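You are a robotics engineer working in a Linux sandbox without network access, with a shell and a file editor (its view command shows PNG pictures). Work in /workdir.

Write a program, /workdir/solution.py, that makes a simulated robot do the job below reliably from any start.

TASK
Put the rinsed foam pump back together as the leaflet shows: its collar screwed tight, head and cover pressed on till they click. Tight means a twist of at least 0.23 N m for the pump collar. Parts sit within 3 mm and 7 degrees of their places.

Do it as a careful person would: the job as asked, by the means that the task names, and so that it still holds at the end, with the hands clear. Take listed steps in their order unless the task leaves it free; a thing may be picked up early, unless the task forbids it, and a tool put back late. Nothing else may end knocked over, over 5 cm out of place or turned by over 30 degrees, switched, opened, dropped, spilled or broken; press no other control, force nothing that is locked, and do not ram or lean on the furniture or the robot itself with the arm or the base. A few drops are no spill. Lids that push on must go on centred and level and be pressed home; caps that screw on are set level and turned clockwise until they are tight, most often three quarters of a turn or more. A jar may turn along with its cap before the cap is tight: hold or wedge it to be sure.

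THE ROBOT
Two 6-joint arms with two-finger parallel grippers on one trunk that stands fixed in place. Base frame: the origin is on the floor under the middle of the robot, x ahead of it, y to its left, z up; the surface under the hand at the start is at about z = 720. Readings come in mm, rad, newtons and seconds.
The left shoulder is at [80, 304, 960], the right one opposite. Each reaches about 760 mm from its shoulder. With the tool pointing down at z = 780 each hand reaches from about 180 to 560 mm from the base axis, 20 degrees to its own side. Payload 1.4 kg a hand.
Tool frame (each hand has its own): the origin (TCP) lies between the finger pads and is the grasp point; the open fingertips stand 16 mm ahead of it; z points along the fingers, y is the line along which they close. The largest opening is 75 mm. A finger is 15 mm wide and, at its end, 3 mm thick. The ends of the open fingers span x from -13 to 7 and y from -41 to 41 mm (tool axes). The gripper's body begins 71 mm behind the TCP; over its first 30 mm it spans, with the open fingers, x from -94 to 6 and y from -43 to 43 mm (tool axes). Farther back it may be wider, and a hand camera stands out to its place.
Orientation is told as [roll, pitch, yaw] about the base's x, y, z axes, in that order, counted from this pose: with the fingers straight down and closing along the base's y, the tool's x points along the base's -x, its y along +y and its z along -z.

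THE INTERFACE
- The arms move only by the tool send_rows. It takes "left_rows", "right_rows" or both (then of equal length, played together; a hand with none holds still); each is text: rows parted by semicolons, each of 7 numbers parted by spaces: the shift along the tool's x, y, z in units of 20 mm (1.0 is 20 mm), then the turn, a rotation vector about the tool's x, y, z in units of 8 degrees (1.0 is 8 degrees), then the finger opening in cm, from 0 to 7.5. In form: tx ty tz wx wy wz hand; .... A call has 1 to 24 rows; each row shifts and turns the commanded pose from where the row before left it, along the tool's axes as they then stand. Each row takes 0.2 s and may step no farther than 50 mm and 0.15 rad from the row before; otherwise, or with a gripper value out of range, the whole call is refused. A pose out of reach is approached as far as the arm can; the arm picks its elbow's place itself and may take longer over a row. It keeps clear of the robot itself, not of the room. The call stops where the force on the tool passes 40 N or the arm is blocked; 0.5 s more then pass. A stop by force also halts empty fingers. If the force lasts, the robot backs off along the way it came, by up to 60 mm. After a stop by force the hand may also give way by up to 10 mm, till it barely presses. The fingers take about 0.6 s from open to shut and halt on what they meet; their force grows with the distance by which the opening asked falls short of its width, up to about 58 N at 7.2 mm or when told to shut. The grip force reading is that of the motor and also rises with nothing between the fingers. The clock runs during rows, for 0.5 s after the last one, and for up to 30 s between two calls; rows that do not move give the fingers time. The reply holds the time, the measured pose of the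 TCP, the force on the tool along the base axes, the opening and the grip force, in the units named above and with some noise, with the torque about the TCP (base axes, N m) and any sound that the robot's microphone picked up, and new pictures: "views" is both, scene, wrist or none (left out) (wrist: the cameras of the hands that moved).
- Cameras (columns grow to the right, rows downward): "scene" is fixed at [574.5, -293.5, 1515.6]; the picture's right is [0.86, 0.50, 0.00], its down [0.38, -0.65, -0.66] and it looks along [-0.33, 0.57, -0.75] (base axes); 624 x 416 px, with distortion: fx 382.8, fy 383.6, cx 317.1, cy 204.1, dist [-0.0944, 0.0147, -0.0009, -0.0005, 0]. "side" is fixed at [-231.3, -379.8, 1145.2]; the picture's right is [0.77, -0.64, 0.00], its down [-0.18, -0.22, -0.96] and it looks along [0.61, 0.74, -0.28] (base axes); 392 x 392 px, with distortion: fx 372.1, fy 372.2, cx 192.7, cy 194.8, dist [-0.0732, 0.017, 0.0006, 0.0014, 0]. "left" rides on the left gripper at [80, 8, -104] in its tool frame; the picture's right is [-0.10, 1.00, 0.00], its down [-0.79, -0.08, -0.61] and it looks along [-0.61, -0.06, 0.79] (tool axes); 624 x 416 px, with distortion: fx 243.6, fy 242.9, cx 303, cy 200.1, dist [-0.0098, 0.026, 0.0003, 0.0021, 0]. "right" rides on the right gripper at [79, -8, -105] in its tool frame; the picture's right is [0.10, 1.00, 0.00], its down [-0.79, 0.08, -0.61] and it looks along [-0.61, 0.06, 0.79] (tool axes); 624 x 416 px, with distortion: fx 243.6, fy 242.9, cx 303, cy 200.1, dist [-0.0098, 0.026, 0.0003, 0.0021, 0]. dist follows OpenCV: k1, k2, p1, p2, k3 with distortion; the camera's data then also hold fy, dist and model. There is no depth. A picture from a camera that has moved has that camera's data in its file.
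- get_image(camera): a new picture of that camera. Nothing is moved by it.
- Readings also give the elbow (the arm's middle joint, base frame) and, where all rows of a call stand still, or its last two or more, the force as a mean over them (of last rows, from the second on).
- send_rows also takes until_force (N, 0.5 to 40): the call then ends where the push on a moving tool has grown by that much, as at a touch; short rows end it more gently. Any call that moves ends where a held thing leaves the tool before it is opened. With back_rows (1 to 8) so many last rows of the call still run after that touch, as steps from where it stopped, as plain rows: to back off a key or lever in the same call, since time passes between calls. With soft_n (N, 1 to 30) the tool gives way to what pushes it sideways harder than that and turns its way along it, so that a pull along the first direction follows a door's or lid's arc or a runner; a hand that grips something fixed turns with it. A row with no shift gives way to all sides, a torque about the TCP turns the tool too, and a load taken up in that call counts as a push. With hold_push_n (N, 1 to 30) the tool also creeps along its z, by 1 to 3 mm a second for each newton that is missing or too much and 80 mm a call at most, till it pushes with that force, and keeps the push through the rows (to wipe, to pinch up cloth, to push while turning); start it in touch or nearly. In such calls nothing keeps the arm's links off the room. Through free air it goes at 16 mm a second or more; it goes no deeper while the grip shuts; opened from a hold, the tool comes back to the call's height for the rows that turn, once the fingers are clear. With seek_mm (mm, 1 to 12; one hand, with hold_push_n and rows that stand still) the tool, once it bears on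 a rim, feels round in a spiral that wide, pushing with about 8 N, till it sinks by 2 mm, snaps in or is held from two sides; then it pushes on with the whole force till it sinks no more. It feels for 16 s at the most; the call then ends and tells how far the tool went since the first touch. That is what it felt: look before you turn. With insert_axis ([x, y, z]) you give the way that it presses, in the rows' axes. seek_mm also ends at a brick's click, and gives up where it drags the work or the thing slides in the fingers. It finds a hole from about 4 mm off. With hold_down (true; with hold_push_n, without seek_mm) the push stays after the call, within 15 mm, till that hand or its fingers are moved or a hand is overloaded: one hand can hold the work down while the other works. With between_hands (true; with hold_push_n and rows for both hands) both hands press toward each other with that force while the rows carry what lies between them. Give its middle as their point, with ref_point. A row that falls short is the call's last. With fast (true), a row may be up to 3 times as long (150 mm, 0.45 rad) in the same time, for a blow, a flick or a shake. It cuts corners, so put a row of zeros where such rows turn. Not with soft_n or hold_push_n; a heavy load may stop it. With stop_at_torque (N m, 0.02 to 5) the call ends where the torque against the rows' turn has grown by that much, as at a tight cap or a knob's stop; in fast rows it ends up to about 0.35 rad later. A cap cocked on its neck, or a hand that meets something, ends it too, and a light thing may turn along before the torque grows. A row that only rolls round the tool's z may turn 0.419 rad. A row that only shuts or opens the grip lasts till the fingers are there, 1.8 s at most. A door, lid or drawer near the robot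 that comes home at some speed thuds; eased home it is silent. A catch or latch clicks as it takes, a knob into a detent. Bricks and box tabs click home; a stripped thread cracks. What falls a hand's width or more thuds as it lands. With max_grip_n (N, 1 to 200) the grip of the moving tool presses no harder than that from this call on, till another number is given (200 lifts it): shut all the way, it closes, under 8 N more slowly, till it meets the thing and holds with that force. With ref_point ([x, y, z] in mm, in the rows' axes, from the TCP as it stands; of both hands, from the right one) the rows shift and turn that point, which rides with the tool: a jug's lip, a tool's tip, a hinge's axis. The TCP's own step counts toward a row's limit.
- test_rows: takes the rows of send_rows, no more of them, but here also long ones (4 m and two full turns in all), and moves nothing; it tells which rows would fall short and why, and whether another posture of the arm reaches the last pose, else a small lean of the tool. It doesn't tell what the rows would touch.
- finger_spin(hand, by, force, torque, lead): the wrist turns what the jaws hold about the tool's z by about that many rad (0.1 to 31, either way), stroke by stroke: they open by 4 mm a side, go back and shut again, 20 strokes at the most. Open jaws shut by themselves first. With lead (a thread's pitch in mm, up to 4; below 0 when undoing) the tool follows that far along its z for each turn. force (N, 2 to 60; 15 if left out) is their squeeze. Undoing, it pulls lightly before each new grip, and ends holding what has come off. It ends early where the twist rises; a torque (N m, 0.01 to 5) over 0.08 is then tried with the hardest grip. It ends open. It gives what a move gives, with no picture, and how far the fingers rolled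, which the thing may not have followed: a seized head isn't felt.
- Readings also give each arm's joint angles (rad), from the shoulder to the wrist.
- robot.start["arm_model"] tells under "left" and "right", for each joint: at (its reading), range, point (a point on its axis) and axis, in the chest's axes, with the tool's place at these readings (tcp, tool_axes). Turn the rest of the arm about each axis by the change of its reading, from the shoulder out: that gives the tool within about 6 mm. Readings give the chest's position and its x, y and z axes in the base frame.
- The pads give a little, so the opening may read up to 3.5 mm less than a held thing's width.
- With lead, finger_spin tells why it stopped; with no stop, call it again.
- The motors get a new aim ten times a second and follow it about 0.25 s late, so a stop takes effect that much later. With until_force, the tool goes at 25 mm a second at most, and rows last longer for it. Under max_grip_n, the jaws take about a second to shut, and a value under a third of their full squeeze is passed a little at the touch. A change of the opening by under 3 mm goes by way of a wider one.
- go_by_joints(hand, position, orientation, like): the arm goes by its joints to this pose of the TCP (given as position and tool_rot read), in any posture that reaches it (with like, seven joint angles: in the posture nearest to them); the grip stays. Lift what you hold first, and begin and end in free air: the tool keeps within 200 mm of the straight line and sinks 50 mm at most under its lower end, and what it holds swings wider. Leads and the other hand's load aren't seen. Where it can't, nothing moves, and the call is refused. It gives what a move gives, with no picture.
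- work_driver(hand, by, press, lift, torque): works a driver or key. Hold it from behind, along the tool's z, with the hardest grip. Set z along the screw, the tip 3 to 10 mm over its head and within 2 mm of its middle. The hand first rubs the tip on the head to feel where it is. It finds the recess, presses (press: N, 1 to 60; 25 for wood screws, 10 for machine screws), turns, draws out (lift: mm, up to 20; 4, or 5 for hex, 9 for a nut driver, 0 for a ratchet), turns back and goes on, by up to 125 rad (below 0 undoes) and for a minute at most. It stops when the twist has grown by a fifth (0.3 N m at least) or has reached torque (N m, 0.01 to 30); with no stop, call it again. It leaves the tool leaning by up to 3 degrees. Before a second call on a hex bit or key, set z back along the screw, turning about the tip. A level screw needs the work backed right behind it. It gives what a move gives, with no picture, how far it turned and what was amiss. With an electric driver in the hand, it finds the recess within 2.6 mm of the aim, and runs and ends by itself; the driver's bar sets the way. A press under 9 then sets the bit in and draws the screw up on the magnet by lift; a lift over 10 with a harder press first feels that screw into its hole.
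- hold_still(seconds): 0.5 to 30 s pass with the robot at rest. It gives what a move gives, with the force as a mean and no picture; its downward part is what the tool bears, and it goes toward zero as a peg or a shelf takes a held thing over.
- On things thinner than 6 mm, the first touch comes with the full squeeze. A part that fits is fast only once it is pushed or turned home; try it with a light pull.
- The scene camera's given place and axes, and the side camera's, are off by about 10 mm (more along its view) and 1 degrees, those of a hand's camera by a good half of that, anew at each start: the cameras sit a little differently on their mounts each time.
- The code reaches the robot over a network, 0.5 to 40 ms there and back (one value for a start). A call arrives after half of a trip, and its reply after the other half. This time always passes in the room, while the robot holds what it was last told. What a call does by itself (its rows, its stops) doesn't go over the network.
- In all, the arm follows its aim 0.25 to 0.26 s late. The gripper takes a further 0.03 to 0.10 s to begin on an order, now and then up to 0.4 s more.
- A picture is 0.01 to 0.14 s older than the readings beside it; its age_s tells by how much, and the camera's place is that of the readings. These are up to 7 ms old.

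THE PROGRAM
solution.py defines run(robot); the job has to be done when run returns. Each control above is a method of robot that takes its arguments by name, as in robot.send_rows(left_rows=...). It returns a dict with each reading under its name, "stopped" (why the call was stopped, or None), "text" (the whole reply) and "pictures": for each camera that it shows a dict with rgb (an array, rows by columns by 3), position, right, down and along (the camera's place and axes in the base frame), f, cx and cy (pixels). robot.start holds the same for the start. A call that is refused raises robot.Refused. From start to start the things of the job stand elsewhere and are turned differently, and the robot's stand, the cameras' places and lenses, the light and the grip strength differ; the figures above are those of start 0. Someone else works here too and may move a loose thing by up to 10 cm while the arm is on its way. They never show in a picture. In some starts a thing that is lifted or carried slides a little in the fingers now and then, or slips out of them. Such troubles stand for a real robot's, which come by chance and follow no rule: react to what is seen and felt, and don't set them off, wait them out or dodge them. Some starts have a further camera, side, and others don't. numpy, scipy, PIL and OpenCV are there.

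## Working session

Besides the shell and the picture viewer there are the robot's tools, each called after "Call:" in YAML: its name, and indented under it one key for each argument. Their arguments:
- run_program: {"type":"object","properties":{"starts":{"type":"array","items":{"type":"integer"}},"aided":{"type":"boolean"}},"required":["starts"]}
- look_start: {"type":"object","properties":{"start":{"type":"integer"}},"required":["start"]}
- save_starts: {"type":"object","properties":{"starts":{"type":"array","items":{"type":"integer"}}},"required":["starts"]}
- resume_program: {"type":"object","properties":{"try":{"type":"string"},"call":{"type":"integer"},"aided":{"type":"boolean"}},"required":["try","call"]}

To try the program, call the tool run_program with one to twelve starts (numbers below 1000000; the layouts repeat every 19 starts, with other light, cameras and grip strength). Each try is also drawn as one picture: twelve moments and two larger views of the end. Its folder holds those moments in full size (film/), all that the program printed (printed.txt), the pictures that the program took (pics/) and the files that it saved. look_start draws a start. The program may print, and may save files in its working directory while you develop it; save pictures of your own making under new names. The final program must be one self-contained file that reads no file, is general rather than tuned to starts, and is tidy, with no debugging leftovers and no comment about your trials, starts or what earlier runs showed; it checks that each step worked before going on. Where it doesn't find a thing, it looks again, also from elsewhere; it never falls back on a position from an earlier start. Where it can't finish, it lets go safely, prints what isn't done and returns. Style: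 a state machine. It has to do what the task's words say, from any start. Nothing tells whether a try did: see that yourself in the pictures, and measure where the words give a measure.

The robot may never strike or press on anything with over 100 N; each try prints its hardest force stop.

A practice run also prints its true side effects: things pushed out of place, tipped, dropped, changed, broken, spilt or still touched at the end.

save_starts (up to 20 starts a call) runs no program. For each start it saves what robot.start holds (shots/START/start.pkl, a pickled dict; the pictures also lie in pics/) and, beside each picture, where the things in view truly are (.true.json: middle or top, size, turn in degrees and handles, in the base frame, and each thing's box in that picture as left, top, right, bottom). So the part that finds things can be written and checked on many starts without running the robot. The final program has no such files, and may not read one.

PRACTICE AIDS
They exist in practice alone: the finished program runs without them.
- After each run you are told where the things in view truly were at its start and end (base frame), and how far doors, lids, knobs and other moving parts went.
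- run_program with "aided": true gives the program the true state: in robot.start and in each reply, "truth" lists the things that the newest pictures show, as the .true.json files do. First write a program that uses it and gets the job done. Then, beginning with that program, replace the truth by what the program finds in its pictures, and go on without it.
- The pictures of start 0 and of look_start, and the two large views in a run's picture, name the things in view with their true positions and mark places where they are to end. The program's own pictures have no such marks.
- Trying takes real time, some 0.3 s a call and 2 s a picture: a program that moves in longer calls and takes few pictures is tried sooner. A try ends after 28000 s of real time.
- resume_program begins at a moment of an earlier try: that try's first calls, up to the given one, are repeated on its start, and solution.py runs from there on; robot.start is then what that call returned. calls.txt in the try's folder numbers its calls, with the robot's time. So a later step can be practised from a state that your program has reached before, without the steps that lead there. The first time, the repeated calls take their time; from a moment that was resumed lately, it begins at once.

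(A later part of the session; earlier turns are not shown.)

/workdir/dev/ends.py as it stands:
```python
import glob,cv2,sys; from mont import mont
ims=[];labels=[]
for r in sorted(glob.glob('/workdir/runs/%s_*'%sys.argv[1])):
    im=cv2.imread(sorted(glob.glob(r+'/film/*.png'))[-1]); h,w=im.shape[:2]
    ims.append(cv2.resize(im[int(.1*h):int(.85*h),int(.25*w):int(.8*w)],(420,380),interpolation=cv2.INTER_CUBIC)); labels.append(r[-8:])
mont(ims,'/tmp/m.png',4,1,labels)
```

Call:
run_program:
  starts: [212,213,214,215,216,217,218,219,220,221,222,223]

```text
start 212: the program ran to its end; ended at 786 s after 522 calls; force stops 0; side effects: none; picture: runs/054_start212/film.png
truly, at the start (base frame, mm): pump bottle middle [427.0, 452.0, 779.0], turned -139.0 degrees; pump barrel middle [541.0, 239.0, 732.0], turned -7.0 degrees; pump spring middle [343.0, 97.0, 738.0], turned 104.0 degrees; valve pin middle [311.0, 307.0, 748.0], turned -87.0 degrees; pump piston middle [517.0, 68.0, 743.0], turned -177.0 degrees; foam mesh middle [450.0, 241.0, 730.0], turned 119.0 degrees; pump collar middle [435.0, 172.0, 735.0], turned 77.0 degrees; pump head middle [438.0, 9.0, 734.0], turned 53.0 degrees; pump cover middle [328.0, 214.0, 747.0], turned -112.0 degrees; filter housing middle [355.0, -145.0, 785.0], turned -90.0 degrees; parts holder middle [356.0, 310.0, 762.0], turned -87.0 degrees; filter housing middle [443.0, -145.0, 785.0], turned -90.0 degrees; drip grid middle [277.0, -200.0, 733.0], turned -90.0 degrees; sediment cartridge middle [355.0, -240.0, 777.0], turned -90.0 degrees; filter housing middle [531.0, -145.0, 785.0], turned -90.0 degrees; carbon cartridge middle [443.0, -240.0, 777.0], turned -90.0 degrees
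truly, at the end (base frame, mm): pump bottle middle [332.0, 96.0, 779.0], turned 125.0 degrees; pump barrel middle [332.0, 95.0, 789.0], turned -124.0 degrees; pump spring middle [332.0, 96.0, 800.0], turned 114.0 degrees; pump piston middle [332.0, 96.0, 844.0], turned 7.0 degrees; foam mesh middle [332.0, 95.0, 868.0], turned -123.0 degrees; pump collar middle [332.0, 96.0, 841.0], turned 154.0 degrees; pump head middle [333.0, 93.0, 872.0], turned 31.0 degrees; pump cover middle [332.0, 96.0, 867.0], turned -133.0 degrees; sediment cartridge middle [355.0, -240.0, 777.0], turned -90.0 degrees; seal ring middle [295.0, -352.0, 734.0], turned -90.0 degrees; parts holder middle [356.0, 310.0, 762.0], turned -87.0 degrees; filter housing middle [355.0, -145.0, 785.0], turned -90.0 degrees; seal ring middle [295.0, -440.0, 734.0], turned -90.0 degrees; carbon cartridge middle [443.0, -240.0, 777.0], turned -90.0 degrees; drip grid middle [277.0, -200.0, 733.0], turned -90.0 degrees; seal rest middle [295.0, -440.0, 726.0], turned -90.0 degrees
The pump is assembled.

start 213: the program ran to its end; ended at 1116 s after 677 calls; force stops 0; side effects: none; picture: runs/054_start213/film.png
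truly, at the start (base frame, mm): pump bottle middle [234.0, 232.0, 779.0], turned -176.0 degrees; pump barrel middle [430.0, 410.0, 732.0], turned 62.0 degrees; pump spring middle [266.0, 386.0, 738.0], turned -112.0 degrees; valve pin middle [270.0, 335.0, 748.0], turned -90.0 degrees; pump piston middle [395.0, 119.0, 743.0], turned 121.0 degrees; foam mesh middle [248.0, 47.0, 730.0], turned 60.0 degrees; pump collar middle [386.0, -51.0, 735.0], turned 79.0 degrees; pump head middle [327.0, 222.0, 734.0], turned 25.0 degrees; pump cover middle [306.0, 74.0, 747.0], turned -24.0 degrees; filter housing middle [255.0, -145.0, 785.0], turned -90.0 degrees; parts holder middle [315.0, 335.0, 762.0], turned -90.0 degrees; filter housing middle [343.0, -145.0, 785.0], turned -90.0 degrees; filter housing middle [431.0, -145.0, 785.0], turned -90.0 degrees; sediment cartridge middle [255.0, -240.0, 777.0], turned -90.0 degrees; carbon cartridge middle [343.0, -240.0, 777.0], turned -90.0 degrees; drip grid middle [177.0, -200.0, 733.0], turned -90.0 degrees
truly, at the end (base frame, mm): pump bottle middle [401.0, 142.0, 779.0], turned 76.0 degrees; pump barrel middle [402.0, 142.0, 789.0], turned 48.0 degrees; valve pin middle [400.0, 142.0, 815.0], turned -154.0 degrees; pump piston middle [401.0, 142.0, 844.0], turned 145.0 degrees; foam mesh middle [401.0, 142.0, 868.0], turned 157.0 degrees; pump collar middle [401.0, 142.0, 841.0], turned -78.0 degrees; pump head middle [399.0, 140.0, 872.0], turned -59.0 degrees; pump cover middle [401.0, 142.0, 867.0], turned 36.0 degrees; sediment cartridge middle [255.0, -240.0, 777.0], turned -90.0 degrees; carbon cartridge middle [343.0, -240.0, 777.0], turned -90.0 degrees; parts holder middle [313.0, 335.0, 762.0], turned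 -90.0 degrees; filter housing middle [255.0, -145.0, 785.0], turned -90.0 degrees; seal ring middle [195.0, -352.0, 734.0], turned -90.0 degrees; filter housing middle [343.0, -145.0, 785.0], turned -90.0 degrees; ceramic cartridge middle [431.0, -240.0, 777.0], turned -90.0 degrees; seal ring middle [195.0, -440.0, 734.0], turned -90.0 degrees
setback: the bottle left the fingers
setback: the collar left the fingers
setback: the bottle is not where it was
The pump is assembled.

start 214: the program ran to its end; ended at 799 s after 508 calls; force stops 0; side effects: none; picture: runs/054_start214/film.png
truly, at the start (base frame, mm): pump bottle middle [270.0, 229.0, 779.0], turned 5.0 degrees; pump barrel middle [377.0, 280.0, 734.0], turned 44.0 degrees; pump spring middle [412.0, 426.0, 738.0], turned 44.0 degrees; valve pin middle [267.0, 331.0, 748.0], turned -87.0 degrees; pump piston middle [431.0, 77.0, 743.0], turned 46.0 degrees; foam mesh middle [492.0, 165.0, 730.0], turned -135.0 degrees; pump collar middle [385.0, -60.0, 735.0], turned -146.0 degrees; pump head middle [409.0, 19.0, 734.0], turned 38.0 degrees; pump cover middle [369.0, 153.0, 747.0], turned 101.0 degrees; parts holder middle [312.0, 333.0, 762.0], turned -87.0 degrees; filter housing middle [305.0, -145.0, 785.0], turned -90.0 degrees; filter housing middle [393.0, -145.0, 785.0], turned -90.0 degrees; filter housing middle [481.0, -145.0, 785.0], turned -90.0 degrees; sediment cartridge middle [305.0, -240.0, 777.0], turned -90.0 degrees; drip grid middle [227.0, -200.0, 733.0], turned -90.0 degrees; carbon cartridge middle [393.0, -240.0, 777.0], turned -90.0 degrees
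truly, at the end (base frame, mm): pump bottle middle [262.0, 72.0, 779.0], turned -50.0 degrees; pump spring middle [261.0, 71.0, 800.0], turned 56.0 degrees; pump piston middle [262.0, 71.0, 844.0], turned 31.0 degrees; pump collar middle [262.0, 72.0, 841.0], turned -7.0 degrees; pump head middle [264.0, 73.0, 872.0], turned 139.0 degrees; pump cover middle [262.0, 72.0, 867.0], turned 172.0 degrees; sediment cartridge middle [305.0, -240.0, 777.0], turned -90.0 degrees; parts holder middle [312.0, 333.0, 762.0], turned -87.0 degrees; carbon cartridge middle [393.0, -240.0, 777.0], turned -90.0 degrees; seal ring middle [245.0, -352.0, 734.0], turned -90.0 degrees; filter housing middle [305.0, -145.0, 785.0], turned -90.0 degrees; seal ring middle [245.0, -440.0, 734.0], turned -90.0 degrees; filter housing middle [393.0, -145.0, 785.0], turned -90.0 degrees; drip grid middle [227.0, -200.0, 733.0], turned -90.0 degrees; seal rest middle [245.0, -440.0, 726.0], turned -90.0 degrees; ceramic cartridge middle [481.0, -240.0, 777.0], turned -90.0 degrees
The pump is assembled.

start 215: the program ran to its end; ended at 850 s after 551 calls; force stops 0; side effects: none; picture: runs/054_start215/film.png
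truly, at the start (base frame, mm): pump bottle middle [354.0, 456.0, 779.0], turned 85.0 degrees; pump barrel middle [504.0, 267.0, 732.0], turned 159.0 degrees; pump spring middle [306.0, 152.0, 738.0], turned 48.0 degrees; valve pin middle [320.0, 335.0, 748.0], turned -90.0 degrees; pump piston middle [439.0, 2.0, 743.0], turned 41.0 degrees; foam mesh middle [411.0, 252.0, 730.0], turned -80.0 degrees; pump collar middle [294.0, 224.0, 735.0], turned 142.0 degrees; pump head middle [328.0, 74.0, 734.0], turned -124.0 degrees; pump cover middle [463.0, 150.0, 747.0], turned 127.0 degrees; filter housing middle [305.0, -145.0, 785.0], turned -90.0 degrees; filter housing middle [393.0, -145.0, 785.0], turned -90.0 degrees; parts holder middle [365.0, 335.0, 762.0], turned -90.0 degrees; filter housing middle [481.0, -145.0, 785.0], turned -90.0 degrees; sediment cartridge middle [305.0, -240.0, 777.0], turned -90.0 degrees; drip grid middle [227.0, -200.0, 733.0], turned -90.0 degrees; carbon cartridge middle [393.0, -240.0, 777.0], turned -90.0 degrees
truly, at the end (base frame, mm): pump bottle middle [314.0, 178.0, 779.0], turned -1.0 degrees; pump barrel middle [314.0, 179.0, 789.0], turned -24.0 degrees; pump spring middle [314.0, 180.0, 800.0], turned 21.0 degrees; valve pin middle [314.0, 180.0, 815.0], turned -161.0 degrees; pump piston middle [314.0, 179.0, 844.0], turned -60.0 degrees; foam mesh middle [315.0, 179.0, 868.0], turned 0.0 degrees; pump collar middle [314.0, 178.0, 841.0], turned -93.0 degrees; pump head middle [312.0, 178.0, 872.0], turned -84.0 degrees; pump cover middle [314.0, 178.0, 867.0], turned -173.0 degrees; sediment cartridge middle [305.0, -240.0, 777.0], turned -90.0 degrees; seal ring middle [245.0, -352.0, 734.0], turned -90.0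 degrees; carbon cartridge middle [393.0, -240.0, 777.0], turned -90.0 degrees; filter housing middle [305.0, -145.0, 785.0], turned -90.0 degrees; drip grid middle [227.0, -200.0, 733.0], turned -90.0 degrees; seal ring middle [245.0, -440.0, 734.0], turned -90.0 degrees; filter housing middle [393.0, -145.0, 785.0], turned -90.0 degrees
The pump is assembled.

start 216: the program ran to its end; ended at 781 s after 509 calls; force stops 0; side effects: none; picture: runs/054_start216/film.png
truly, at the start (base frame, mm): pump bottle middle [261.0, 114.0, 779.0], turned 0.0 degrees; pump barrel middle [366.0, 183.0, 732.0], turned 179.0 degrees; pump spring middle [265.0, 47.0, 738.0], turned -64.0 degrees; valve pin middle [264.0, 313.0, 748.0], turned -79.0 degrees; pump piston middle [412.0, 162.0, 743.0], turned -105.0 degrees; foam mesh middle [240.0, 458.0, 730.0], turned -4.0 degrees; pump collar middle [452.0, 25.0, 735.0], turned -40.0 degrees; pump head middle [430.0, 227.0, 734.0], turned -24.0 degrees; pump cover middle [244.0, 210.0, 747.0], turned -108.0 degrees; filter housing middle [305.0, -145.0, 785.0], turned -90.0 degrees; parts holder middle [308.0, 321.0, 762.0], turned -79.0 degrees; filter housing middle [393.0, -145.0, 785.0], turned -90.0 degrees; sediment cartridge middle [305.0, -240.0, 777.0], turned -90.0 degrees; drip grid middle [227.0, -200.0, 733.0], turned -90.0 degrees; filter housing middle [481.0, -145.0, 785.0], turned -90.0 degrees; carbon cartridge middle [393.0, -240.0, 777.0], turned -90.0 degrees
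truly, at the end (base frame, mm): pump bottle middle [348.0, 130.0, 779.0], turned -105.0 degrees; pump barrel middle [347.0, 130.0, 789.0], turned -87.0 degrees; pump piston middle [347.0, 129.0, 844.0], turned 130.0 degrees; foam mesh middle [348.0, 129.0, 868.0], turned 5.0 degrees; pump collar middle [348.0, 130.0, 841.0], turned -92.0 degrees; pump head middle [345.0, 128.0, 872.0], turned -55.0 degrees; pump cover middle [348.0, 130.0, 867.0], turned -137.0 degrees; sediment cartridge middle [305.0, -240.0, 777.0], turned -90.0 degrees; seal ring middle [245.0, -352.0, 734.0], turned -90.0 degrees; parts holder middle [308.0, 321.0, 762.0], turned -79.0 degrees; carbon cartridge middle [393.0, -240.0, 777.0], turned -90.0 degrees; filter housing middle [305.0, -145.0, 785.0], turned -90.0 degrees; seal ring middle [245.0, -440.0, 734.0], turned -90.0 degrees; drip grid middle [227.0, -200.0, 733.0], turned -90.0 degrees; filter housing middle [393.0, -145.0, 785.0], turned -90.0 degrees; seal rest middle [245.0, -440.0, 726.0], turned -90.0 degrees
The pump is assembled.

start 217: the program ran to its end; ended at 864 s after 559 calls; force stops 0; side effects: none; picture: runs/054_start217/film.png
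truly, at the start (base frame, mm): pump bottle middle [485.0, 137.0, 779.0], turned 121.0 degrees; pump barrel middle [457.0, 2.0, 732.0], turned 32.0 degrees; pump spring middle [319.0, 358.0, 743.0], turned 79.0 degrees; valve pin middle [324.0, 331.0, 748.0], turned -102.0 degrees; pump piston middle [379.0, 56.0, 743.0], turned 88.0 degrees; foam mesh middle [439.0, 208.0, 730.0], turned 35.0 degrees; pump collar middle [311.0, 203.0, 735.0], turned -168.0 degrees; pump head middle [234.0, 195.0, 734.0], turned -156.0 degrees; pump cover middle [317.0, 124.0, 747.0], turned -17.0 degrees; parts holder middle [369.0, 322.0, 762.0], turned -102.0 degrees; filter housing middle [305.0, -195.0, 785.0], turned -90.0 degrees; filter housing middle [393.0, -195.0, 785.0], turned -90.0 degrees; filter housing middle [481.0, -195.0, 785.0], turned -90.0 degrees; drip grid middle [227.0, -250.0, 733.0], turned -90.0 degrees; leaflet middle [642.0, 189.0, 853.0], turned -89.0 degrees; sediment cartridge middle [305.0, -290.0, 777.0], turned -90.0 degrees
truly, at the end (base frame, mm): pump bottle middle [440.0, 107.0, 779.0], turned -145.0 degrees; pump barrel middle [440.0, 107.0, 789.0], turned 34.0 degrees; pump spring middle [439.0, 106.0, 800.0], turned 143.0 degrees; valve pin middle [439.0, 106.0, 815.0], turned 61.0 degrees; pump piston middle [440.0, 106.0, 844.0], turned -40.0 degrees; foam mesh middle [439.0, 107.0, 868.0], turned 30.0 degrees; pump collar middle [440.0, 107.0, 841.0], turned 104.0 degrees; pump head middle [441.0, 108.0, 872.0], turned 140.0 degrees; pump cover middle [440.0, 107.0, 867.0], turned 103.0 degrees; sediment cartridge middle [305.0, -290.0, 777.0], turned -90.0 degrees; filter housing middle [305.0, -195.0, 785.0], turned -90.0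 degrees; carbon cartridge middle [393.0, -290.0, 777.0], turned -90.0 degrees; filter housing middle [393.0, -195.0, 785.0], turned -90.0 degrees; seal ring middle [245.0, -402.0, 734.0], turned -90.0 degrees; drip grid middle [227.0, -250.0, 733.0], turned -90.0 degrees; parts holder middle [368.0, 322.0, 762.0], turned -102.0 degrees
The pump is assembled.

start 218: the program ran to its end; ended at 833 s after 564 calls; force stops 0; side effects: none; picture: runs/054_start218/film.png
truly, at the start (base frame, mm): pump bottle middle [342.0, 370.0, 779.0], turned 75.0 degrees; pump barrel middle [280.0, 329.0, 732.0], turned -95.0 degrees; pump spring middle [367.0, 92.0, 738.0], turned -165.0 degrees; valve pin middle [285.0, 272.0, 748.0], turned -88.0 degrees; pump piston middle [228.0, 159.0, 743.0], turned 21.0 degrees; foam mesh middle [421.0, 196.0, 730.0], turned 176.0 degrees; pump collar middle [245.0, -34.0, 735.0], turned -140.0 degrees; pump head middle [371.0, 22.0, 734.0], turned 170.0 degrees; pump cover middle [340.0, 171.0, 747.0], turned -59.0 degrees; parts holder middle [330.0, 274.0, 762.0], turned -88.0 degrees; filter housing middle [255.0, -195.0, 785.0], turned -90.0 degrees; filter housing middle [343.0, -195.0, 785.0], turned -90.0 degrees; filter housing middle [431.0, -195.0, 785.0], turned -90.0 degrees; sediment cartridge middle [255.0, -290.0, 777.0], turned -90.0 degrees; carbon cartridge middle [343.0, -290.0, 777.0], turned -90.0 degrees; drip grid middle [177.0, -250.0, 733.0], turned -90.0 degrees
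truly, at the end (base frame, mm): pump bottle middle [248.0, 65.0, 779.0], turned -165.0 degrees; pump barrel middle [248.0, 66.0, 789.0], turned -47.0 degrees; pump spring middle [249.0, 66.0, 800.0], turned -30.0 degrees; valve pin middle [249.0, 65.0, 815.0], turned 111.0 degrees; pump piston middle [248.0, 65.0, 844.0], turned -134.0 degrees; foam mesh middle [249.0, 65.0, 868.0], turned 178.0 degrees; pump collar middle [248.0, 65.0, 841.0], turned -7.0 degrees; pump head middle [251.0, 66.0, 872.0], turned 104.0 degrees; pump cover middle [248.0, 65.0, 867.0], turned -100.0 degrees; sediment cartridge middle [255.0, -290.0, 777.0], turned -90.0 degrees; carbon cartridge middle [343.0, -290.0, 777.0], turned -90.0 degrees; filter housing middle [255.0, -195.0, 785.0], turned -90.0 degrees; filter housing middle [343.0, -195.0, 785.0], turned -90.0 degrees; parts holder middle [330.0, 273.0, 762.0], turned -88.0 degrees; ceramic cartridge middle [431.0, -290.0, 777.0], turned -90.0 degrees; seal ring middle [195.0, -402.0, 734.0], turned -90.0 degrees
The pump is assembled.

start 219: the program ran to its end; ended at 1023 s after 629 calls; force stops 0; side effects: none; picture: runs/054_start219/film.png
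truly, at the start (base frame, mm): pump bottle middle [584.0, -51.0, 779.0], turned 134.0 degrees; pump barrel middle [464.0, 211.0, 732.0], turned 149.0 degrees; pump spring middle [254.0, 305.0, 727.0], turned 94.0 degrees; valve pin middle [340.0, 318.0, 748.0], turned -90.0 degrees; pump piston middle [405.0, 460.0, 743.0], turned 52.0 degrees; foam mesh middle [421.0, 224.0, 730.0], turned 170.0 degrees; pump collar middle [322.0, 138.0, 735.0], turned 121.0 degrees; pump head middle [503.0, 11.0, 734.0], turned -92.0 degrees; pump cover middle [401.0, 85.0, 747.0], turned -93.0 degrees; filter housing middle [355.0, -145.0, 785.0], turned -90.0 degrees; parts holder middle [385.0, 318.0, 762.0], turned -90.0 degrees; filter housing middle [443.0, -145.0, 785.0], turned -90.0 degrees; drip grid middle [277.0, -200.0, 733.0], turned -90.0 degrees; sediment cartridge middle [355.0, -240.0, 777.0], turned -90.0 degrees; filter housing middle [531.0, -145.0, 785.0], turned -90.0 degrees; carbon cartridge middle [443.0, -240.0, 777.0], turned -90.0 degrees
truly, at the end (base frame, mm): pump bottle middle [300.0, 181.0, 779.0], turned 6.0 degrees; pump barrel middle [299.0, 180.0, 789.0], turned 168.0 degrees; pump spring middle [299.0, 180.0, 800.0], turned 42.0 degrees; pump piston middle [299.0, 180.0, 844.0], turned -16.0 degrees; pump collar middle [300.0, 181.0, 841.0], turned -145.0 degrees; pump head middle [297.0, 182.0, 872.0], turned -121.0 degrees; pump cover middle [300.0, 181.0, 867.0], turned 17.0 degrees; sediment cartridge middle [355.0, -240.0, 777.0], turned -90.0 degrees; seal ring middle [295.0, -352.0, 734.0], turned -90.0 degrees; filter housing middle [355.0, -145.0, 785.0], turned -90.0 degrees; parts holder middle [384.0, 314.0, 762.0],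 turned -88.0 degrees; seal ring middle [295.0, -440.0, 734.0], turned -90.0 degrees; drip grid middle [277.0, -200.0, 733.0], turned -90.0 degrees; carbon cartridge middle [443.0, -240.0, 777.0], turned -90.0 degrees; seal rest middle [295.0, -440.0, 726.0], turned -90.0 degrees; filter housing middle [443.0, -145.0, 785.0], turned -90.0 degrees
setback: a finger met something at the spring
setback: the spring cannot be gripped where it seems to be
setback: a finger met something at the spring
The pump is assembled.

start 220: the program ran to its end; ended at 823 s after 533 calls; force stops 0; side effects: none; picture: runs/054_start220/film.png
truly, at the start (base frame, mm): pump bottle middle [478.0, 186.0, 779.0], turned -170.0 degrees; pump barrel middle [290.0, 86.0, 732.0], turned -20.0 degrees; pump spring middle [205.0, 333.0, 738.0], turned 29.0 degrees; valve pin middle [327.0, 347.0, 748.0], turned -82.0 degrees; pump piston middle [347.0, 258.0, 743.0], turned -132.0 degrees; foam mesh middle [411.0, 239.0, 730.0], turned -105.0 degrees; pump collar middle [292.0, -16.0, 735.0], turned -100.0 degrees; pump head middle [237.0, 181.0, 734.0], turned -54.0 degrees; pump cover middle [395.0, -35.0, 747.0], turned -28.0 degrees; filter housing middle [305.0, -145.0, 785.0], turned -90.0 degrees; filter housing middle [393.0, -145.0, 785.0], turned -90.0 degrees; parts holder middle [372.0, 353.0, 762.0], turned -82.0 degrees; sediment cartridge middle [305.0, -240.0, 777.0], turned -90.0 degrees; filter housing middle [481.0, -145.0, 785.0], turned -90.0 degrees; drip grid middle [227.0, -200.0, 733.0], turned -90.0 degrees; carbon cartridge middle [393.0, -240.0, 777.0], turned -90.0 degrees
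truly, at the end (base frame, mm): pump bottle middle [343.0, 145.0, 779.0], turned 34.0 degrees; pump barrel middle [342.0, 145.0, 789.0], turned -30.0 degrees; valve pin middle [343.0, 145.0, 815.0], turned 90.0 degrees; pump piston middle [343.0, 145.0, 844.0], turned 31.0 degrees; foam mesh middle [343.0, 144.0, 868.0], turned -84.0 degrees; pump collar middle [343.0, 145.0, 841.0], turned -36.0 degrees; pump head middle [342.0, 143.0, 872.0], turned -22.0 degrees; pump cover middle [343.0, 145.0, 867.0], turned -78.0 degrees; sediment cartridge middle [305.0, -240.0, 777.0], turned -90.0 degrees; seal ring middle [245.0, -352.0, 734.0], turned -90.0 degrees; carbon cartridge middle [393.0, -240.0, 777.0], turned -90.0 degrees; filter housing middle [305.0, -145.0, 785.0], turned -90.0 degrees; parts holder middle [371.0, 354.0, 762.0], turned -82.0 degrees; seal ring middle [245.0, -440.0, 734.0], turned -90.0 degrees; drip grid middle [227.0, -200.0, 733.0], turned -90.0 degrees; seal rest middle [245.0, -440.0, 726.0], turned -90.0 degrees
setback: the head's nozzle would be between the fingers
The pump is assembled.

start 221: the program ran to its end; ended at 895 s after 580 calls; force stops 0; side effects: none; picture: runs/054_start221/film.png
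truly, at the start (base frame, mm): pump bottle middle [390.0, -131.0, 779.0], turned -97.0 degrees; pump barrel middle [403.0, 270.0, 740.0], turned -172.0 degrees; pump spring middle [429.0, 36.0, 738.0], turned 82.0 degrees; valve pin middle [291.0, 238.0, 748.0], turned -91.0 degrees; pump piston middle [292.0, -136.0, 743.0], turned 1.0 degrees; foam mesh middle [205.0, 63.0, 730.0], turned -10.0 degrees; pump collar middle [274.0, 50.0, 735.0], turned -7.0 degrees; pump head middle [342.0, 102.0, 734.0], turned 41.0 degrees; pump cover middle [329.0, -31.0, 747.0], turned -84.0 degrees; filter housing middle [343.0, -245.0, 785.0], turned -90.0 degrees; filter housing middle [431.0, -245.0, 785.0], turned -90.0 degrees; carbon cartridge middle [343.0, -340.0, 777.0], turned -90.0 degrees; filter housing middle [255.0, -245.0, 785.0], turned -90.0 degrees; ceramic cartridge middle [431.0, -340.0, 777.0], turned -90.0 degrees; sediment cartridge middle [255.0, -340.0, 777.0], turned -90.0 degrees; drip grid middle [177.0, -300.0, 733.0], turned -90.0 degrees
truly, at the end (base frame, mm): pump bottle middle [252.0, 148.0, 779.0], turned 110.0 degrees; pump barrel middle [252.0, 147.0, 789.0], turned -116.0 degrees; pump spring middle [252.0, 146.0, 800.0], turned -82.0 degrees; valve pin middle [251.0, 146.0, 815.0], turned 152.0 degrees; pump piston middle [252.0, 147.0, 844.0], turned -79.0 degrees; pump collar middle [252.0, 148.0, 841.0], turned -168.0 degrees; pump head middle [254.0, 149.0, 872.0], turned 131.0 degrees; pump cover middle [252.0, 148.0, 867.0], turned -134.0 degrees; filter housing middle [255.0, -245.0, 785.0], turned -90.0 degrees; sediment cartridge middle [255.0, -340.0, 777.0], turned -90.0 degrees; filter housing middle [343.0, -245.0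, 785.0], turned -90.0 degrees; carbon cartridge middle [343.0, -340.0, 777.0], turned -90.0 degrees; filter housing middle [431.0, -245.0, 785.0], turned -90.0 degrees; ceramic cartridge middle [431.0, -340.0, 777.0], turned -90.0 degrees; drip grid middle [177.0, -300.0, 733.0], turned -90.0 degrees; parts holder middle [336.0, 237.0, 762.0], turned -91.0 degrees
setback: the head's nozzle would be between the fingers
The pump is assembled.

start 222: the program ran to its end; ended at 870 s after 568 calls; force stops 1, the hardest at 40 N; side effects: none; picture: runs/054_start222/film.png
truly, at the start (base frame, mm): pump bottle middle [230.0, 228.0, 779.0], turned 161.0 degrees; pump barrel middle [400.0, 55.0, 732.0], turned -56.0 degrees; pump spring middle [331.0, 457.0, 738.0], turned 136.0 degrees; valve pin middle [272.0, 333.0, 748.0], turned -86.0 degrees; pump piston middle [331.0, 152.0, 743.0], turned 58.0 degrees; foam mesh middle [339.0, 267.0, 730.0], turned -160.0 degrees; pump collar middle [270.0, 16.0, 735.0], turned 43.0 degrees; pump head middle [218.0, 119.0, 734.0], turned 162.0 degrees; pump cover middle [453.0, 211.0, 747.0], turned -68.0 degrees; filter housing middle [305.0, -145.0, 785.0], turned -90.0 degrees; parts holder middle [317.0, 336.0, 762.0], turned -86.0 degrees; filter housing middle [393.0, -145.0, 785.0], turned -90.0 degrees; filter housing middle [481.0, -145.0, 785.0], turned -90.0 degrees; sediment cartridge middle [305.0, -240.0, 777.0], turned -90.0 degrees; drip grid middle [227.0, -200.0, 733.0], turned -90.0 degrees; carbon cartridge middle [393.0, -240.0, 777.0], turned -90.0 degrees
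truly, at the end (base frame, mm): pump bottle middle [323.0, 155.0, 779.0], turned 35.0 degrees; pump barrel middle [322.0, 155.0, 789.0], turned -100.0 degrees; pump spring middle [321.0, 155.0, 800.0], turned 119.0 degrees; valve pin middle [321.0, 155.0, 815.0], turned 82.0 degrees; pump piston middle [322.0, 155.0, 844.0], turned -36.0 degrees; foam mesh middle [322.0, 156.0, 868.0], turned -163.0 degrees; pump collar middle [323.0, 155.0, 841.0], turned 153.0 degrees; pump head middle [324.0, 154.0, 872.0], turned 61.0 degrees; pump cover middle [323.0, 155.0, 867.0], turned -48.0 degrees; sediment cartridge middle [305.0, -240.0, 777.0], turned -90.0 degrees; seal ring middle [245.0, -352.0, 734.0], turned -90.0 degrees; carbon cartridge middle [393.0, -240.0, 777.0], turned -90.0 degrees; parts holder middle [317.0, 336.0, 762.0], turned -86.0 degrees; filter housing middle [305.0, -145.0, 785.0], turned -90.0 degrees; seal ring middle [245.0, -440.0, 734.0], turned -90.0 degrees; drip grid middle [227.0, -200.0, 733.0], turned -90.0 degrees
setback: the head's nozzle would be between the fingers
setback: a finger met something at the head
setback: the left arm could not get there
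The pump is assembled.

start 223: the program ran to its end; ended at 888 s after 563 calls; force stops 0; side effects: none; picture: runs/054_start223/film.png
truly, at the start (base frame, mm): pump bottle middle [332.0, 207.0, 779.0], turned -36.0 degrees; pump barrel middle [392.0, 420.0, 731.0], turned -89.0 degrees; pump spring middle [521.0, 381.0, 743.0], turned -160.0 degrees; valve pin middle [364.0, 362.0, 748.0], turned -78.0 degrees; pump piston middle [450.0, 470.0, 743.0], turned -111.0 degrees; foam mesh middle [508.0, 246.0, 730.0], turned -42.0 degrees; pump collar middle [280.0, 29.0, 735.0], turned -148.0 degrees; pump head middle [394.0, 284.0, 734.0], turned -85.0 degrees; pump cover middle [419.0, 74.0, 747.0], turned -50.0 degrees; filter housing middle [355.0, -145.0, 785.0], turned -90.0 degrees; parts holder middle [408.0, 371.0, 762.0], turned -78.0 degrees; filter housing middle [443.0, -145.0, 785.0], turned -90.0 degrees; drip grid middle [277.0, -200.0, 733.0], turned -90.0 degrees; sediment cartridge middle [355.0, -240.0, 777.0], turned -90.0 degrees; filter housing middle [531.0, -145.0, 785.0], turned -90.0 degrees; carbon cartridge middle [443.0, -240.0, 777.0], turned -90.0 degrees
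truly, at the end (base frame, mm): pump bottle middle [309.0, 167.0, 779.0], turned -148.0 degrees; pump barrel middle [309.0, 166.0, 789.0], turned -82.0 degrees; valve pin middle [310.0, 165.0, 815.0], turned 156.0 degrees; pump piston middle [309.0, 166.0, 844.0], turned 114.0 degrees; foam mesh middle [309.0, 166.0, 868.0], turned -112.0 degrees; pump collar middle [309.0, 167.0, 841.0], turned -148.0 degrees; pump head middle [306.0, 165.0, 872.0], turned -84.0 degrees; pump cover middle [309.0, 167.0, 867.0], turned 10.0 degrees; sediment cartridge middle [355.0, -240.0, 777.0], turned -90.0 degrees; seal ring middle [295.0, -352.0, 734.0], turned -90.0 degrees; filter housing middle [355.0, -145.0, 785.0], turned -90.0 degrees; drip grid middle [277.0, -200.0, 733.0], turned -90.0 degrees; seal ring middle [295.0, -440.0, 734.0], turned -90.0 degrees; carbon cartridge middle [443.0, -240.0, 777.0], turned -90.0 degrees; seal rest middle [295.0, -440.0, 726.0], turned -90.0 degrees; parts holder middle [407.0, 370.0, 762.0], turned -78.0 degrees
setback: the spring is not between the fingers
The pump is assembled.
```

```bash
cd /workdir; for r in runs/05[12]_*; do echo "$(basename $r) $(grep -B1 '^FREE_BOTTLE' $r/log.txt | grep steer | tail -1 | awk '{print $(NF-2),$(NF-1),$NF}')"; done; cd dev; python3 ends.py 054; cd ..; ls runs/054_start222/pics/*.png | tail -32 | xargs -n1 basename | tr '\n' ' '; cat runs/054_start222/printed.txt
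```

```text
051_start100     steer 0.52(0.66,-0.54,75) steer 0.52(0.66,-0.54,75)
051_start101     steer 0.48(0.48,-0.53,73) steer 0.48(0.48,-0.53,73)
051_start102     steer 0.52(0.55,-0.52,72) steer 0.52(0.55,-0.52,72)
051_start103     steer 0.49(0.52,-0.51,66) steer 0.49(0.52,-0.51,66)
051_start104     steer 0.53(0.60,-0.56,66) steer 0.53(0.60,-0.56,66)
051_start105     steer 0.49(0.52,-0.51,74) steer 0.49(0.52,-0.51,74)
051_start106     steer 0.49(0.49,-0.43,55) steer 0.49(0.49,-0.43,55)
051_start95     steer 0.55(0.62,-0.62,78) steer 0.55(0.62,-0.62,78)
051_start96     steer 0.51(0.56,-0.50,85) steer 0.51(0.56,-0.50,85)
051_start97     steer 0.55(0.60,-0.45,77) steer 0.55(0.60,-0.45,77)
051_start98 
051_start99     steer 0.47(0.51,-0.44,68) steer 0.47(0.51,-0.44,68)
052_start107     steer 0.61(0.66,-0.56,77) steer 0.61(0.66,-0.56,77)
052_start108     steer 0.46(0.46,-0.40,76) steer 0.46(0.46,-0.40,76)
052_start110     steer 0.52(0.51,-0.52,86) steer 0.52(0.51,-0.52,86)
052_start111     steer 0.53(0.56,-0.47,76) steer 0.53(0.56,-0.47,76)
052_start112     steer 0.46(0.48,-0.48,70) steer 0.46(0.48,-0.48,70)
052_start113     steer 0.48(0.50,-0.37,77) steer 0.48(0.50,-0.37,77)
052_start115     steer 0.46(0.53,-0.44,80) steer 0.46(0.53,-0.44,80)
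052_start116     steer 0.47(0.50,-0.41,79) steer 0.47(0.50,-0.41,79)
052_start117     steer 0.49(0.47,-0.45,71) steer 0.49(0.47,-0.45,71)
052_start136     steer 0.47(0.45,-0.35,71) steer 0.47(0.45,-0.35,71)
052_start140     steer 0.49(0.52,-0.44,55) steer 0.49(0.52,-0.44,55)
052_start147     steer 0.48(0.48,-0.48,80) steer 0.48(0.48,-0.48,80)
450_left.png 450_right.png 452_left.png 452_right.png 468_left.png 468_right.png 473_left.png 482_left.png 486_left.png 495_left.png 501_left.png 508_left.png 511_left.png 528_left.png 532_left.png 534_left.png 544_left.png 544_right.png 547_left.png 547_right.png 568_left.png 568_right.png 573_left.png 578_left.png 589_left.png 589_right.png 591_left.png 591_right.png 598_left.png 598_right.png 616_left.png 616_right.png setback: the head's nozzle would be between the fingers
setback: a finger met something at the head
setback: the left arm could not get there
The pump is assembled.
```

View /tmp/m.png

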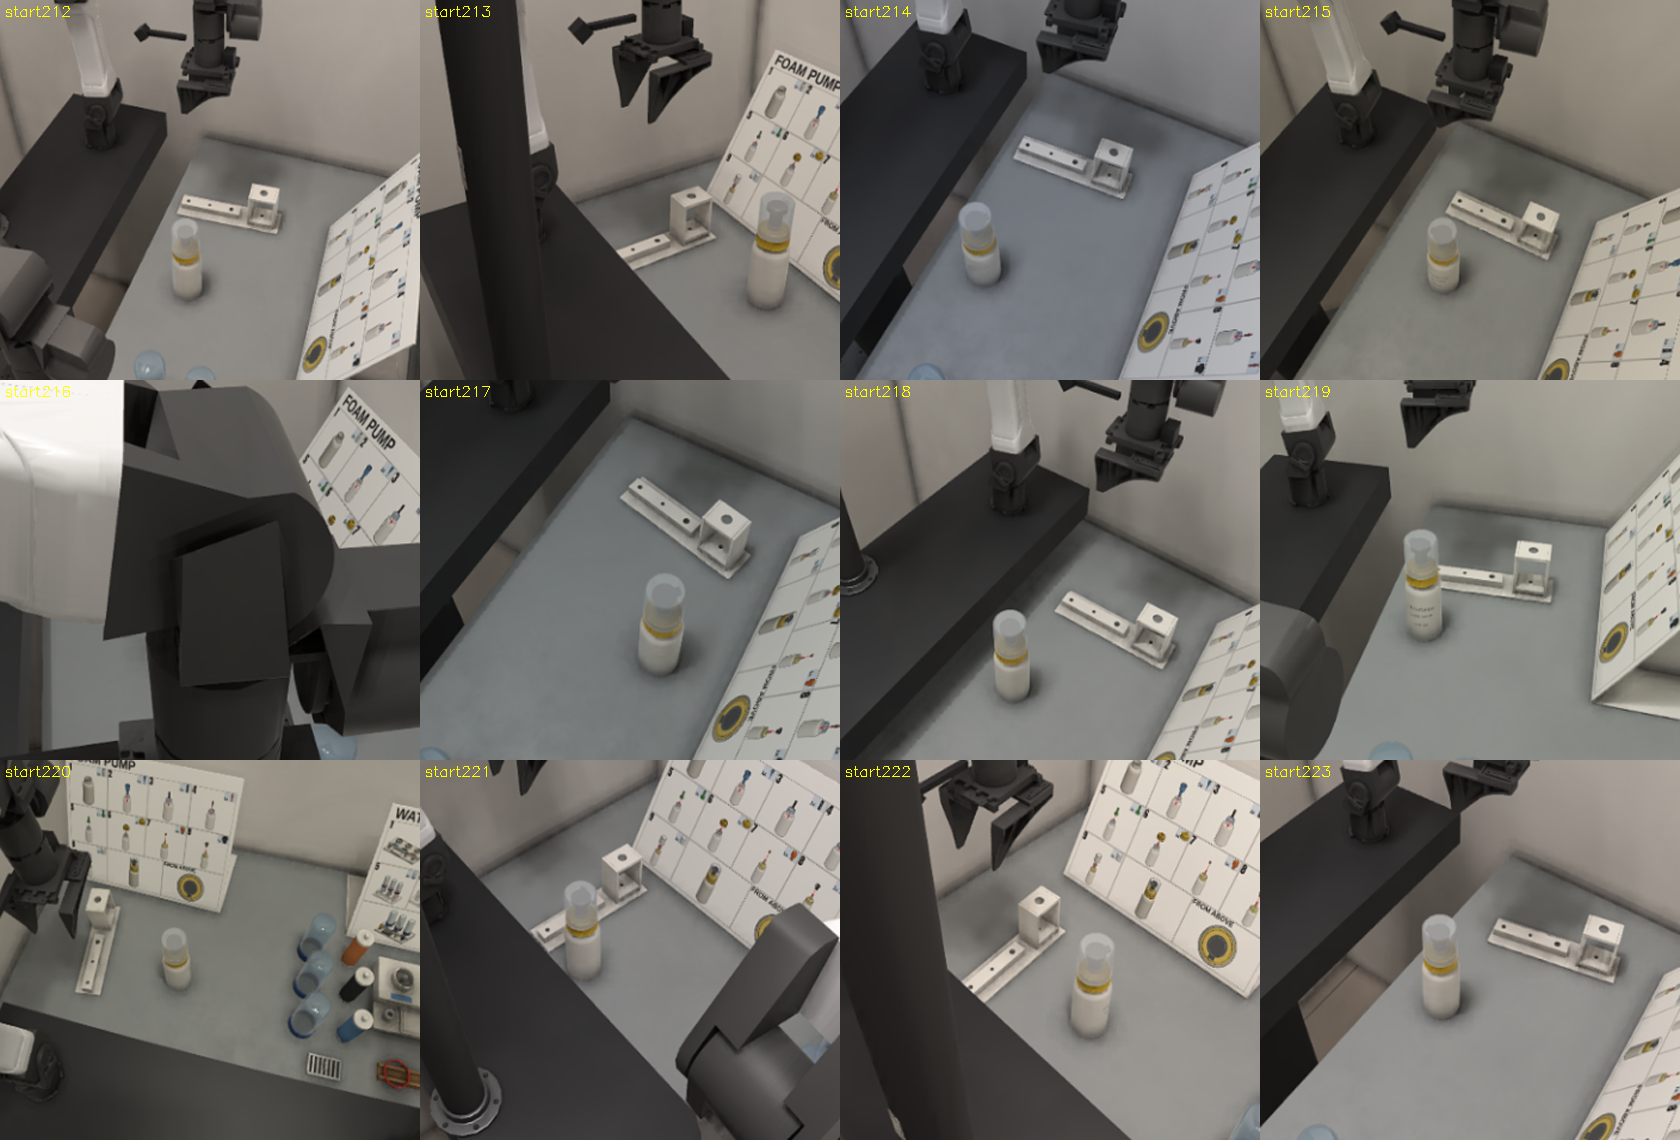

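```bash
cd /workdir; cp dev/wrapper.py solution.py; cat solution.py | head -20
```

```text
import sys; sys.path.insert(0,'/workdir/dev')
import devrun,drops
PLAN={}
def run(robot): devrun.run(robot,20,drops.dropper(PLAN))
```

Call:
run_program:
  starts: [222,219]
  aided: true

```text
start 222: the program ran to its end; ended at 911 s after 564 calls; force stops 0; side effects: none; picture: runs/055_start222/film.png
truly, at the start (base frame, mm): pump bottle middle [230.0, 228.0, 779.0], turned 161.0 degrees; pump barrel middle [400.0, 55.0, 732.0], turned -56.0 degrees; pump spring middle [331.0, 457.0, 738.0], turned 136.0 degrees; valve pin middle [272.0, 333.0, 748.0], turned -86.0 degrees; pump piston middle [331.0, 152.0, 743.0], turned 58.0 degrees; foam mesh middle [339.0, 267.0, 730.0], turned -160.0 degrees; pump collar middle [270.0, 16.0, 735.0], turned 43.0 degrees; pump head middle [218.0, 119.0, 734.0], turned 162.0 degrees; pump cover middle [453.0, 211.0, 747.0], turned -68.0 degrees; filter housing middle [305.0, -145.0, 785.0], turned -90.0 degrees; parts holder middle [317.0, 336.0, 762.0], turned -86.0 degrees; filter housing middle [393.0, -145.0, 785.0], turned -90.0 degrees; filter housing middle [481.0, -145.0, 785.0], turned -90.0 degrees; sediment cartridge middle [305.0, -240.0, 777.0], turned -90.0 degrees; drip grid middle [227.0, -200.0, 733.0], turned -90.0 degrees; carbon cartridge middle [393.0, -240.0, 777.0], turned -90.0 degrees
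truly, at the end (base frame, mm): pump bottle middle [326.0, 156.0, 779.0], turned 158.0 degrees; pump barrel middle [326.0, 156.0, 789.0], turned 25.0 degrees; pump spring middle [325.0, 156.0, 800.0], turned 173.0 degrees; valve pin middle [325.0, 156.0, 815.0], turned -176.0 degrees; pump piston middle [326.0, 156.0, 844.0], turned 160.0 degrees; foam mesh middle [326.0, 156.0, 868.0], turned -169.0 degrees; pump collar middle [326.0, 156.0, 841.0], turned -87.0 degrees; pump head middle [323.0, 153.0, 872.0], turned -49.0 degrees; pump cover middle [326.0, 156.0, 867.0], turned -89.0 degrees; sediment cartridge middle [305.0, -240.0, 777.0], turned -90.0 degrees; seal ring middle [245.0, -352.0, 734.0], turned -90.0 degrees; carbon cartridge middle [393.0, -240.0, 777.0], turned -90.0 degrees; parts holder middle [317.0, 336.0, 762.0], turned -86.0 degrees; filter housing middle [305.0, -145.0, 785.0], turned -90.0 degrees; seal ring middle [245.0, -440.0, 734.0], turned -90.0 degrees; drip grid middle [227.0, -200.0, 733.0], turned -90.0 degrees
setback: the barrel left the fingers
setback: the piston is not where it was
The pump is assembled.
END calls 564 pics 107 real 1453 cpu 101 setbacks 2 MB 348

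start 219: the program ran to its end; ended at 1221 s after 659 calls; force stops 0; side effects: none; picture: runs/055_start219/film.png
truly, at the start (base frame, mm): pump bottle middle [584.0, -51.0, 779.0], turned 134.0 degrees; pump barrel middle [464.0, 211.0, 732.0], turned 149.0 degrees; pump spring middle [254.0, 305.0, 727.0], turned 94.0 degrees; valve pin middle [340.0, 318.0, 748.0], turned -90.0 degrees; pump piston middle [405.0, 460.0, 743.0], turned 52.0 degrees; foam mesh middle [421.0, 224.0, 730.0], turned 170.0 degrees; pump collar middle [322.0, 138.0, 735.0], turned 121.0 degrees; pump head middle [503.0, 11.0, 734.0], turned -92.0 degrees; pump cover middle [401.0, 85.0, 747.0], turned -93.0 degrees; filter housing middle [355.0, -145.0, 785.0], turned -90.0 degrees; parts holder middle [385.0, 318.0, 762.0], turned -90.0 degrees; filter housing middle [443.0, -145.0, 785.0], turned -90.0 degrees; drip grid middle [277.0, -200.0, 733.0], turned -90.0 degrees; sediment cartridge middle [355.0, -240.0, 777.0], turned -90.0 degrees; filter housing middle [531.0, -145.0, 785.0], turned -90.0 degrees; carbon cartridge middle [443.0, -240.0, 777.0], turned -90.0 degrees
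truly, at the end (base frame, mm): pump bottle middle [288.0, 12.0, 779.0], turned 95.0 degrees; pump barrel middle [289.0, 12.0, 789.0], turned -106.0 degrees; pump spring middle [290.0, 12.0, 800.0], turned 118.0 degrees; pump piston middle [280.0, 11.0, 851.0], turned 82.0 degrees; foam mesh middle [377.0, 257.0, 726.0], turned 72.0 degrees; pump collar middle [323.0, 194.0, 735.0], turned 172.0 degrees; pump head middle [503.0, 11.0, 734.0], turned -92.0 degrees; pump cover middle [401.0, 85.0, 747.0], turned -93.0 degrees; sediment cartridge middle [355.0, -240.0, 777.0], turned -90.0 degrees; seal ring middle [295.0, -352.0, 734.0], turned -90.0 degrees; filter housing middle [355.0, -145.0, 785.0], turned -90.0 degrees; seal ring middle [295.0, -440.0, 734.0], turned -90.0 degrees; parts holder middle [385.0, 318.0, 762.0], turned -90.0 degrees; drip grid middle [277.0, -200.0, 733.0], turned -90.0 degrees; carbon cartridge middle [443.0, -240.0, 777.0], turned -90.0 degrees; seal rest middle [295.0, -440.0, 726.0], turned -90.0 degrees
setback: the piston is not seated
setback: the piston is not where it was
setback: the piston is not seated
Not done: the piston is not fitted; the collar is not fitted; the mesh is not fitted; the 
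END calls 659 pics 160 real 1781 cpu 241 setbacks 20 MB 354
```

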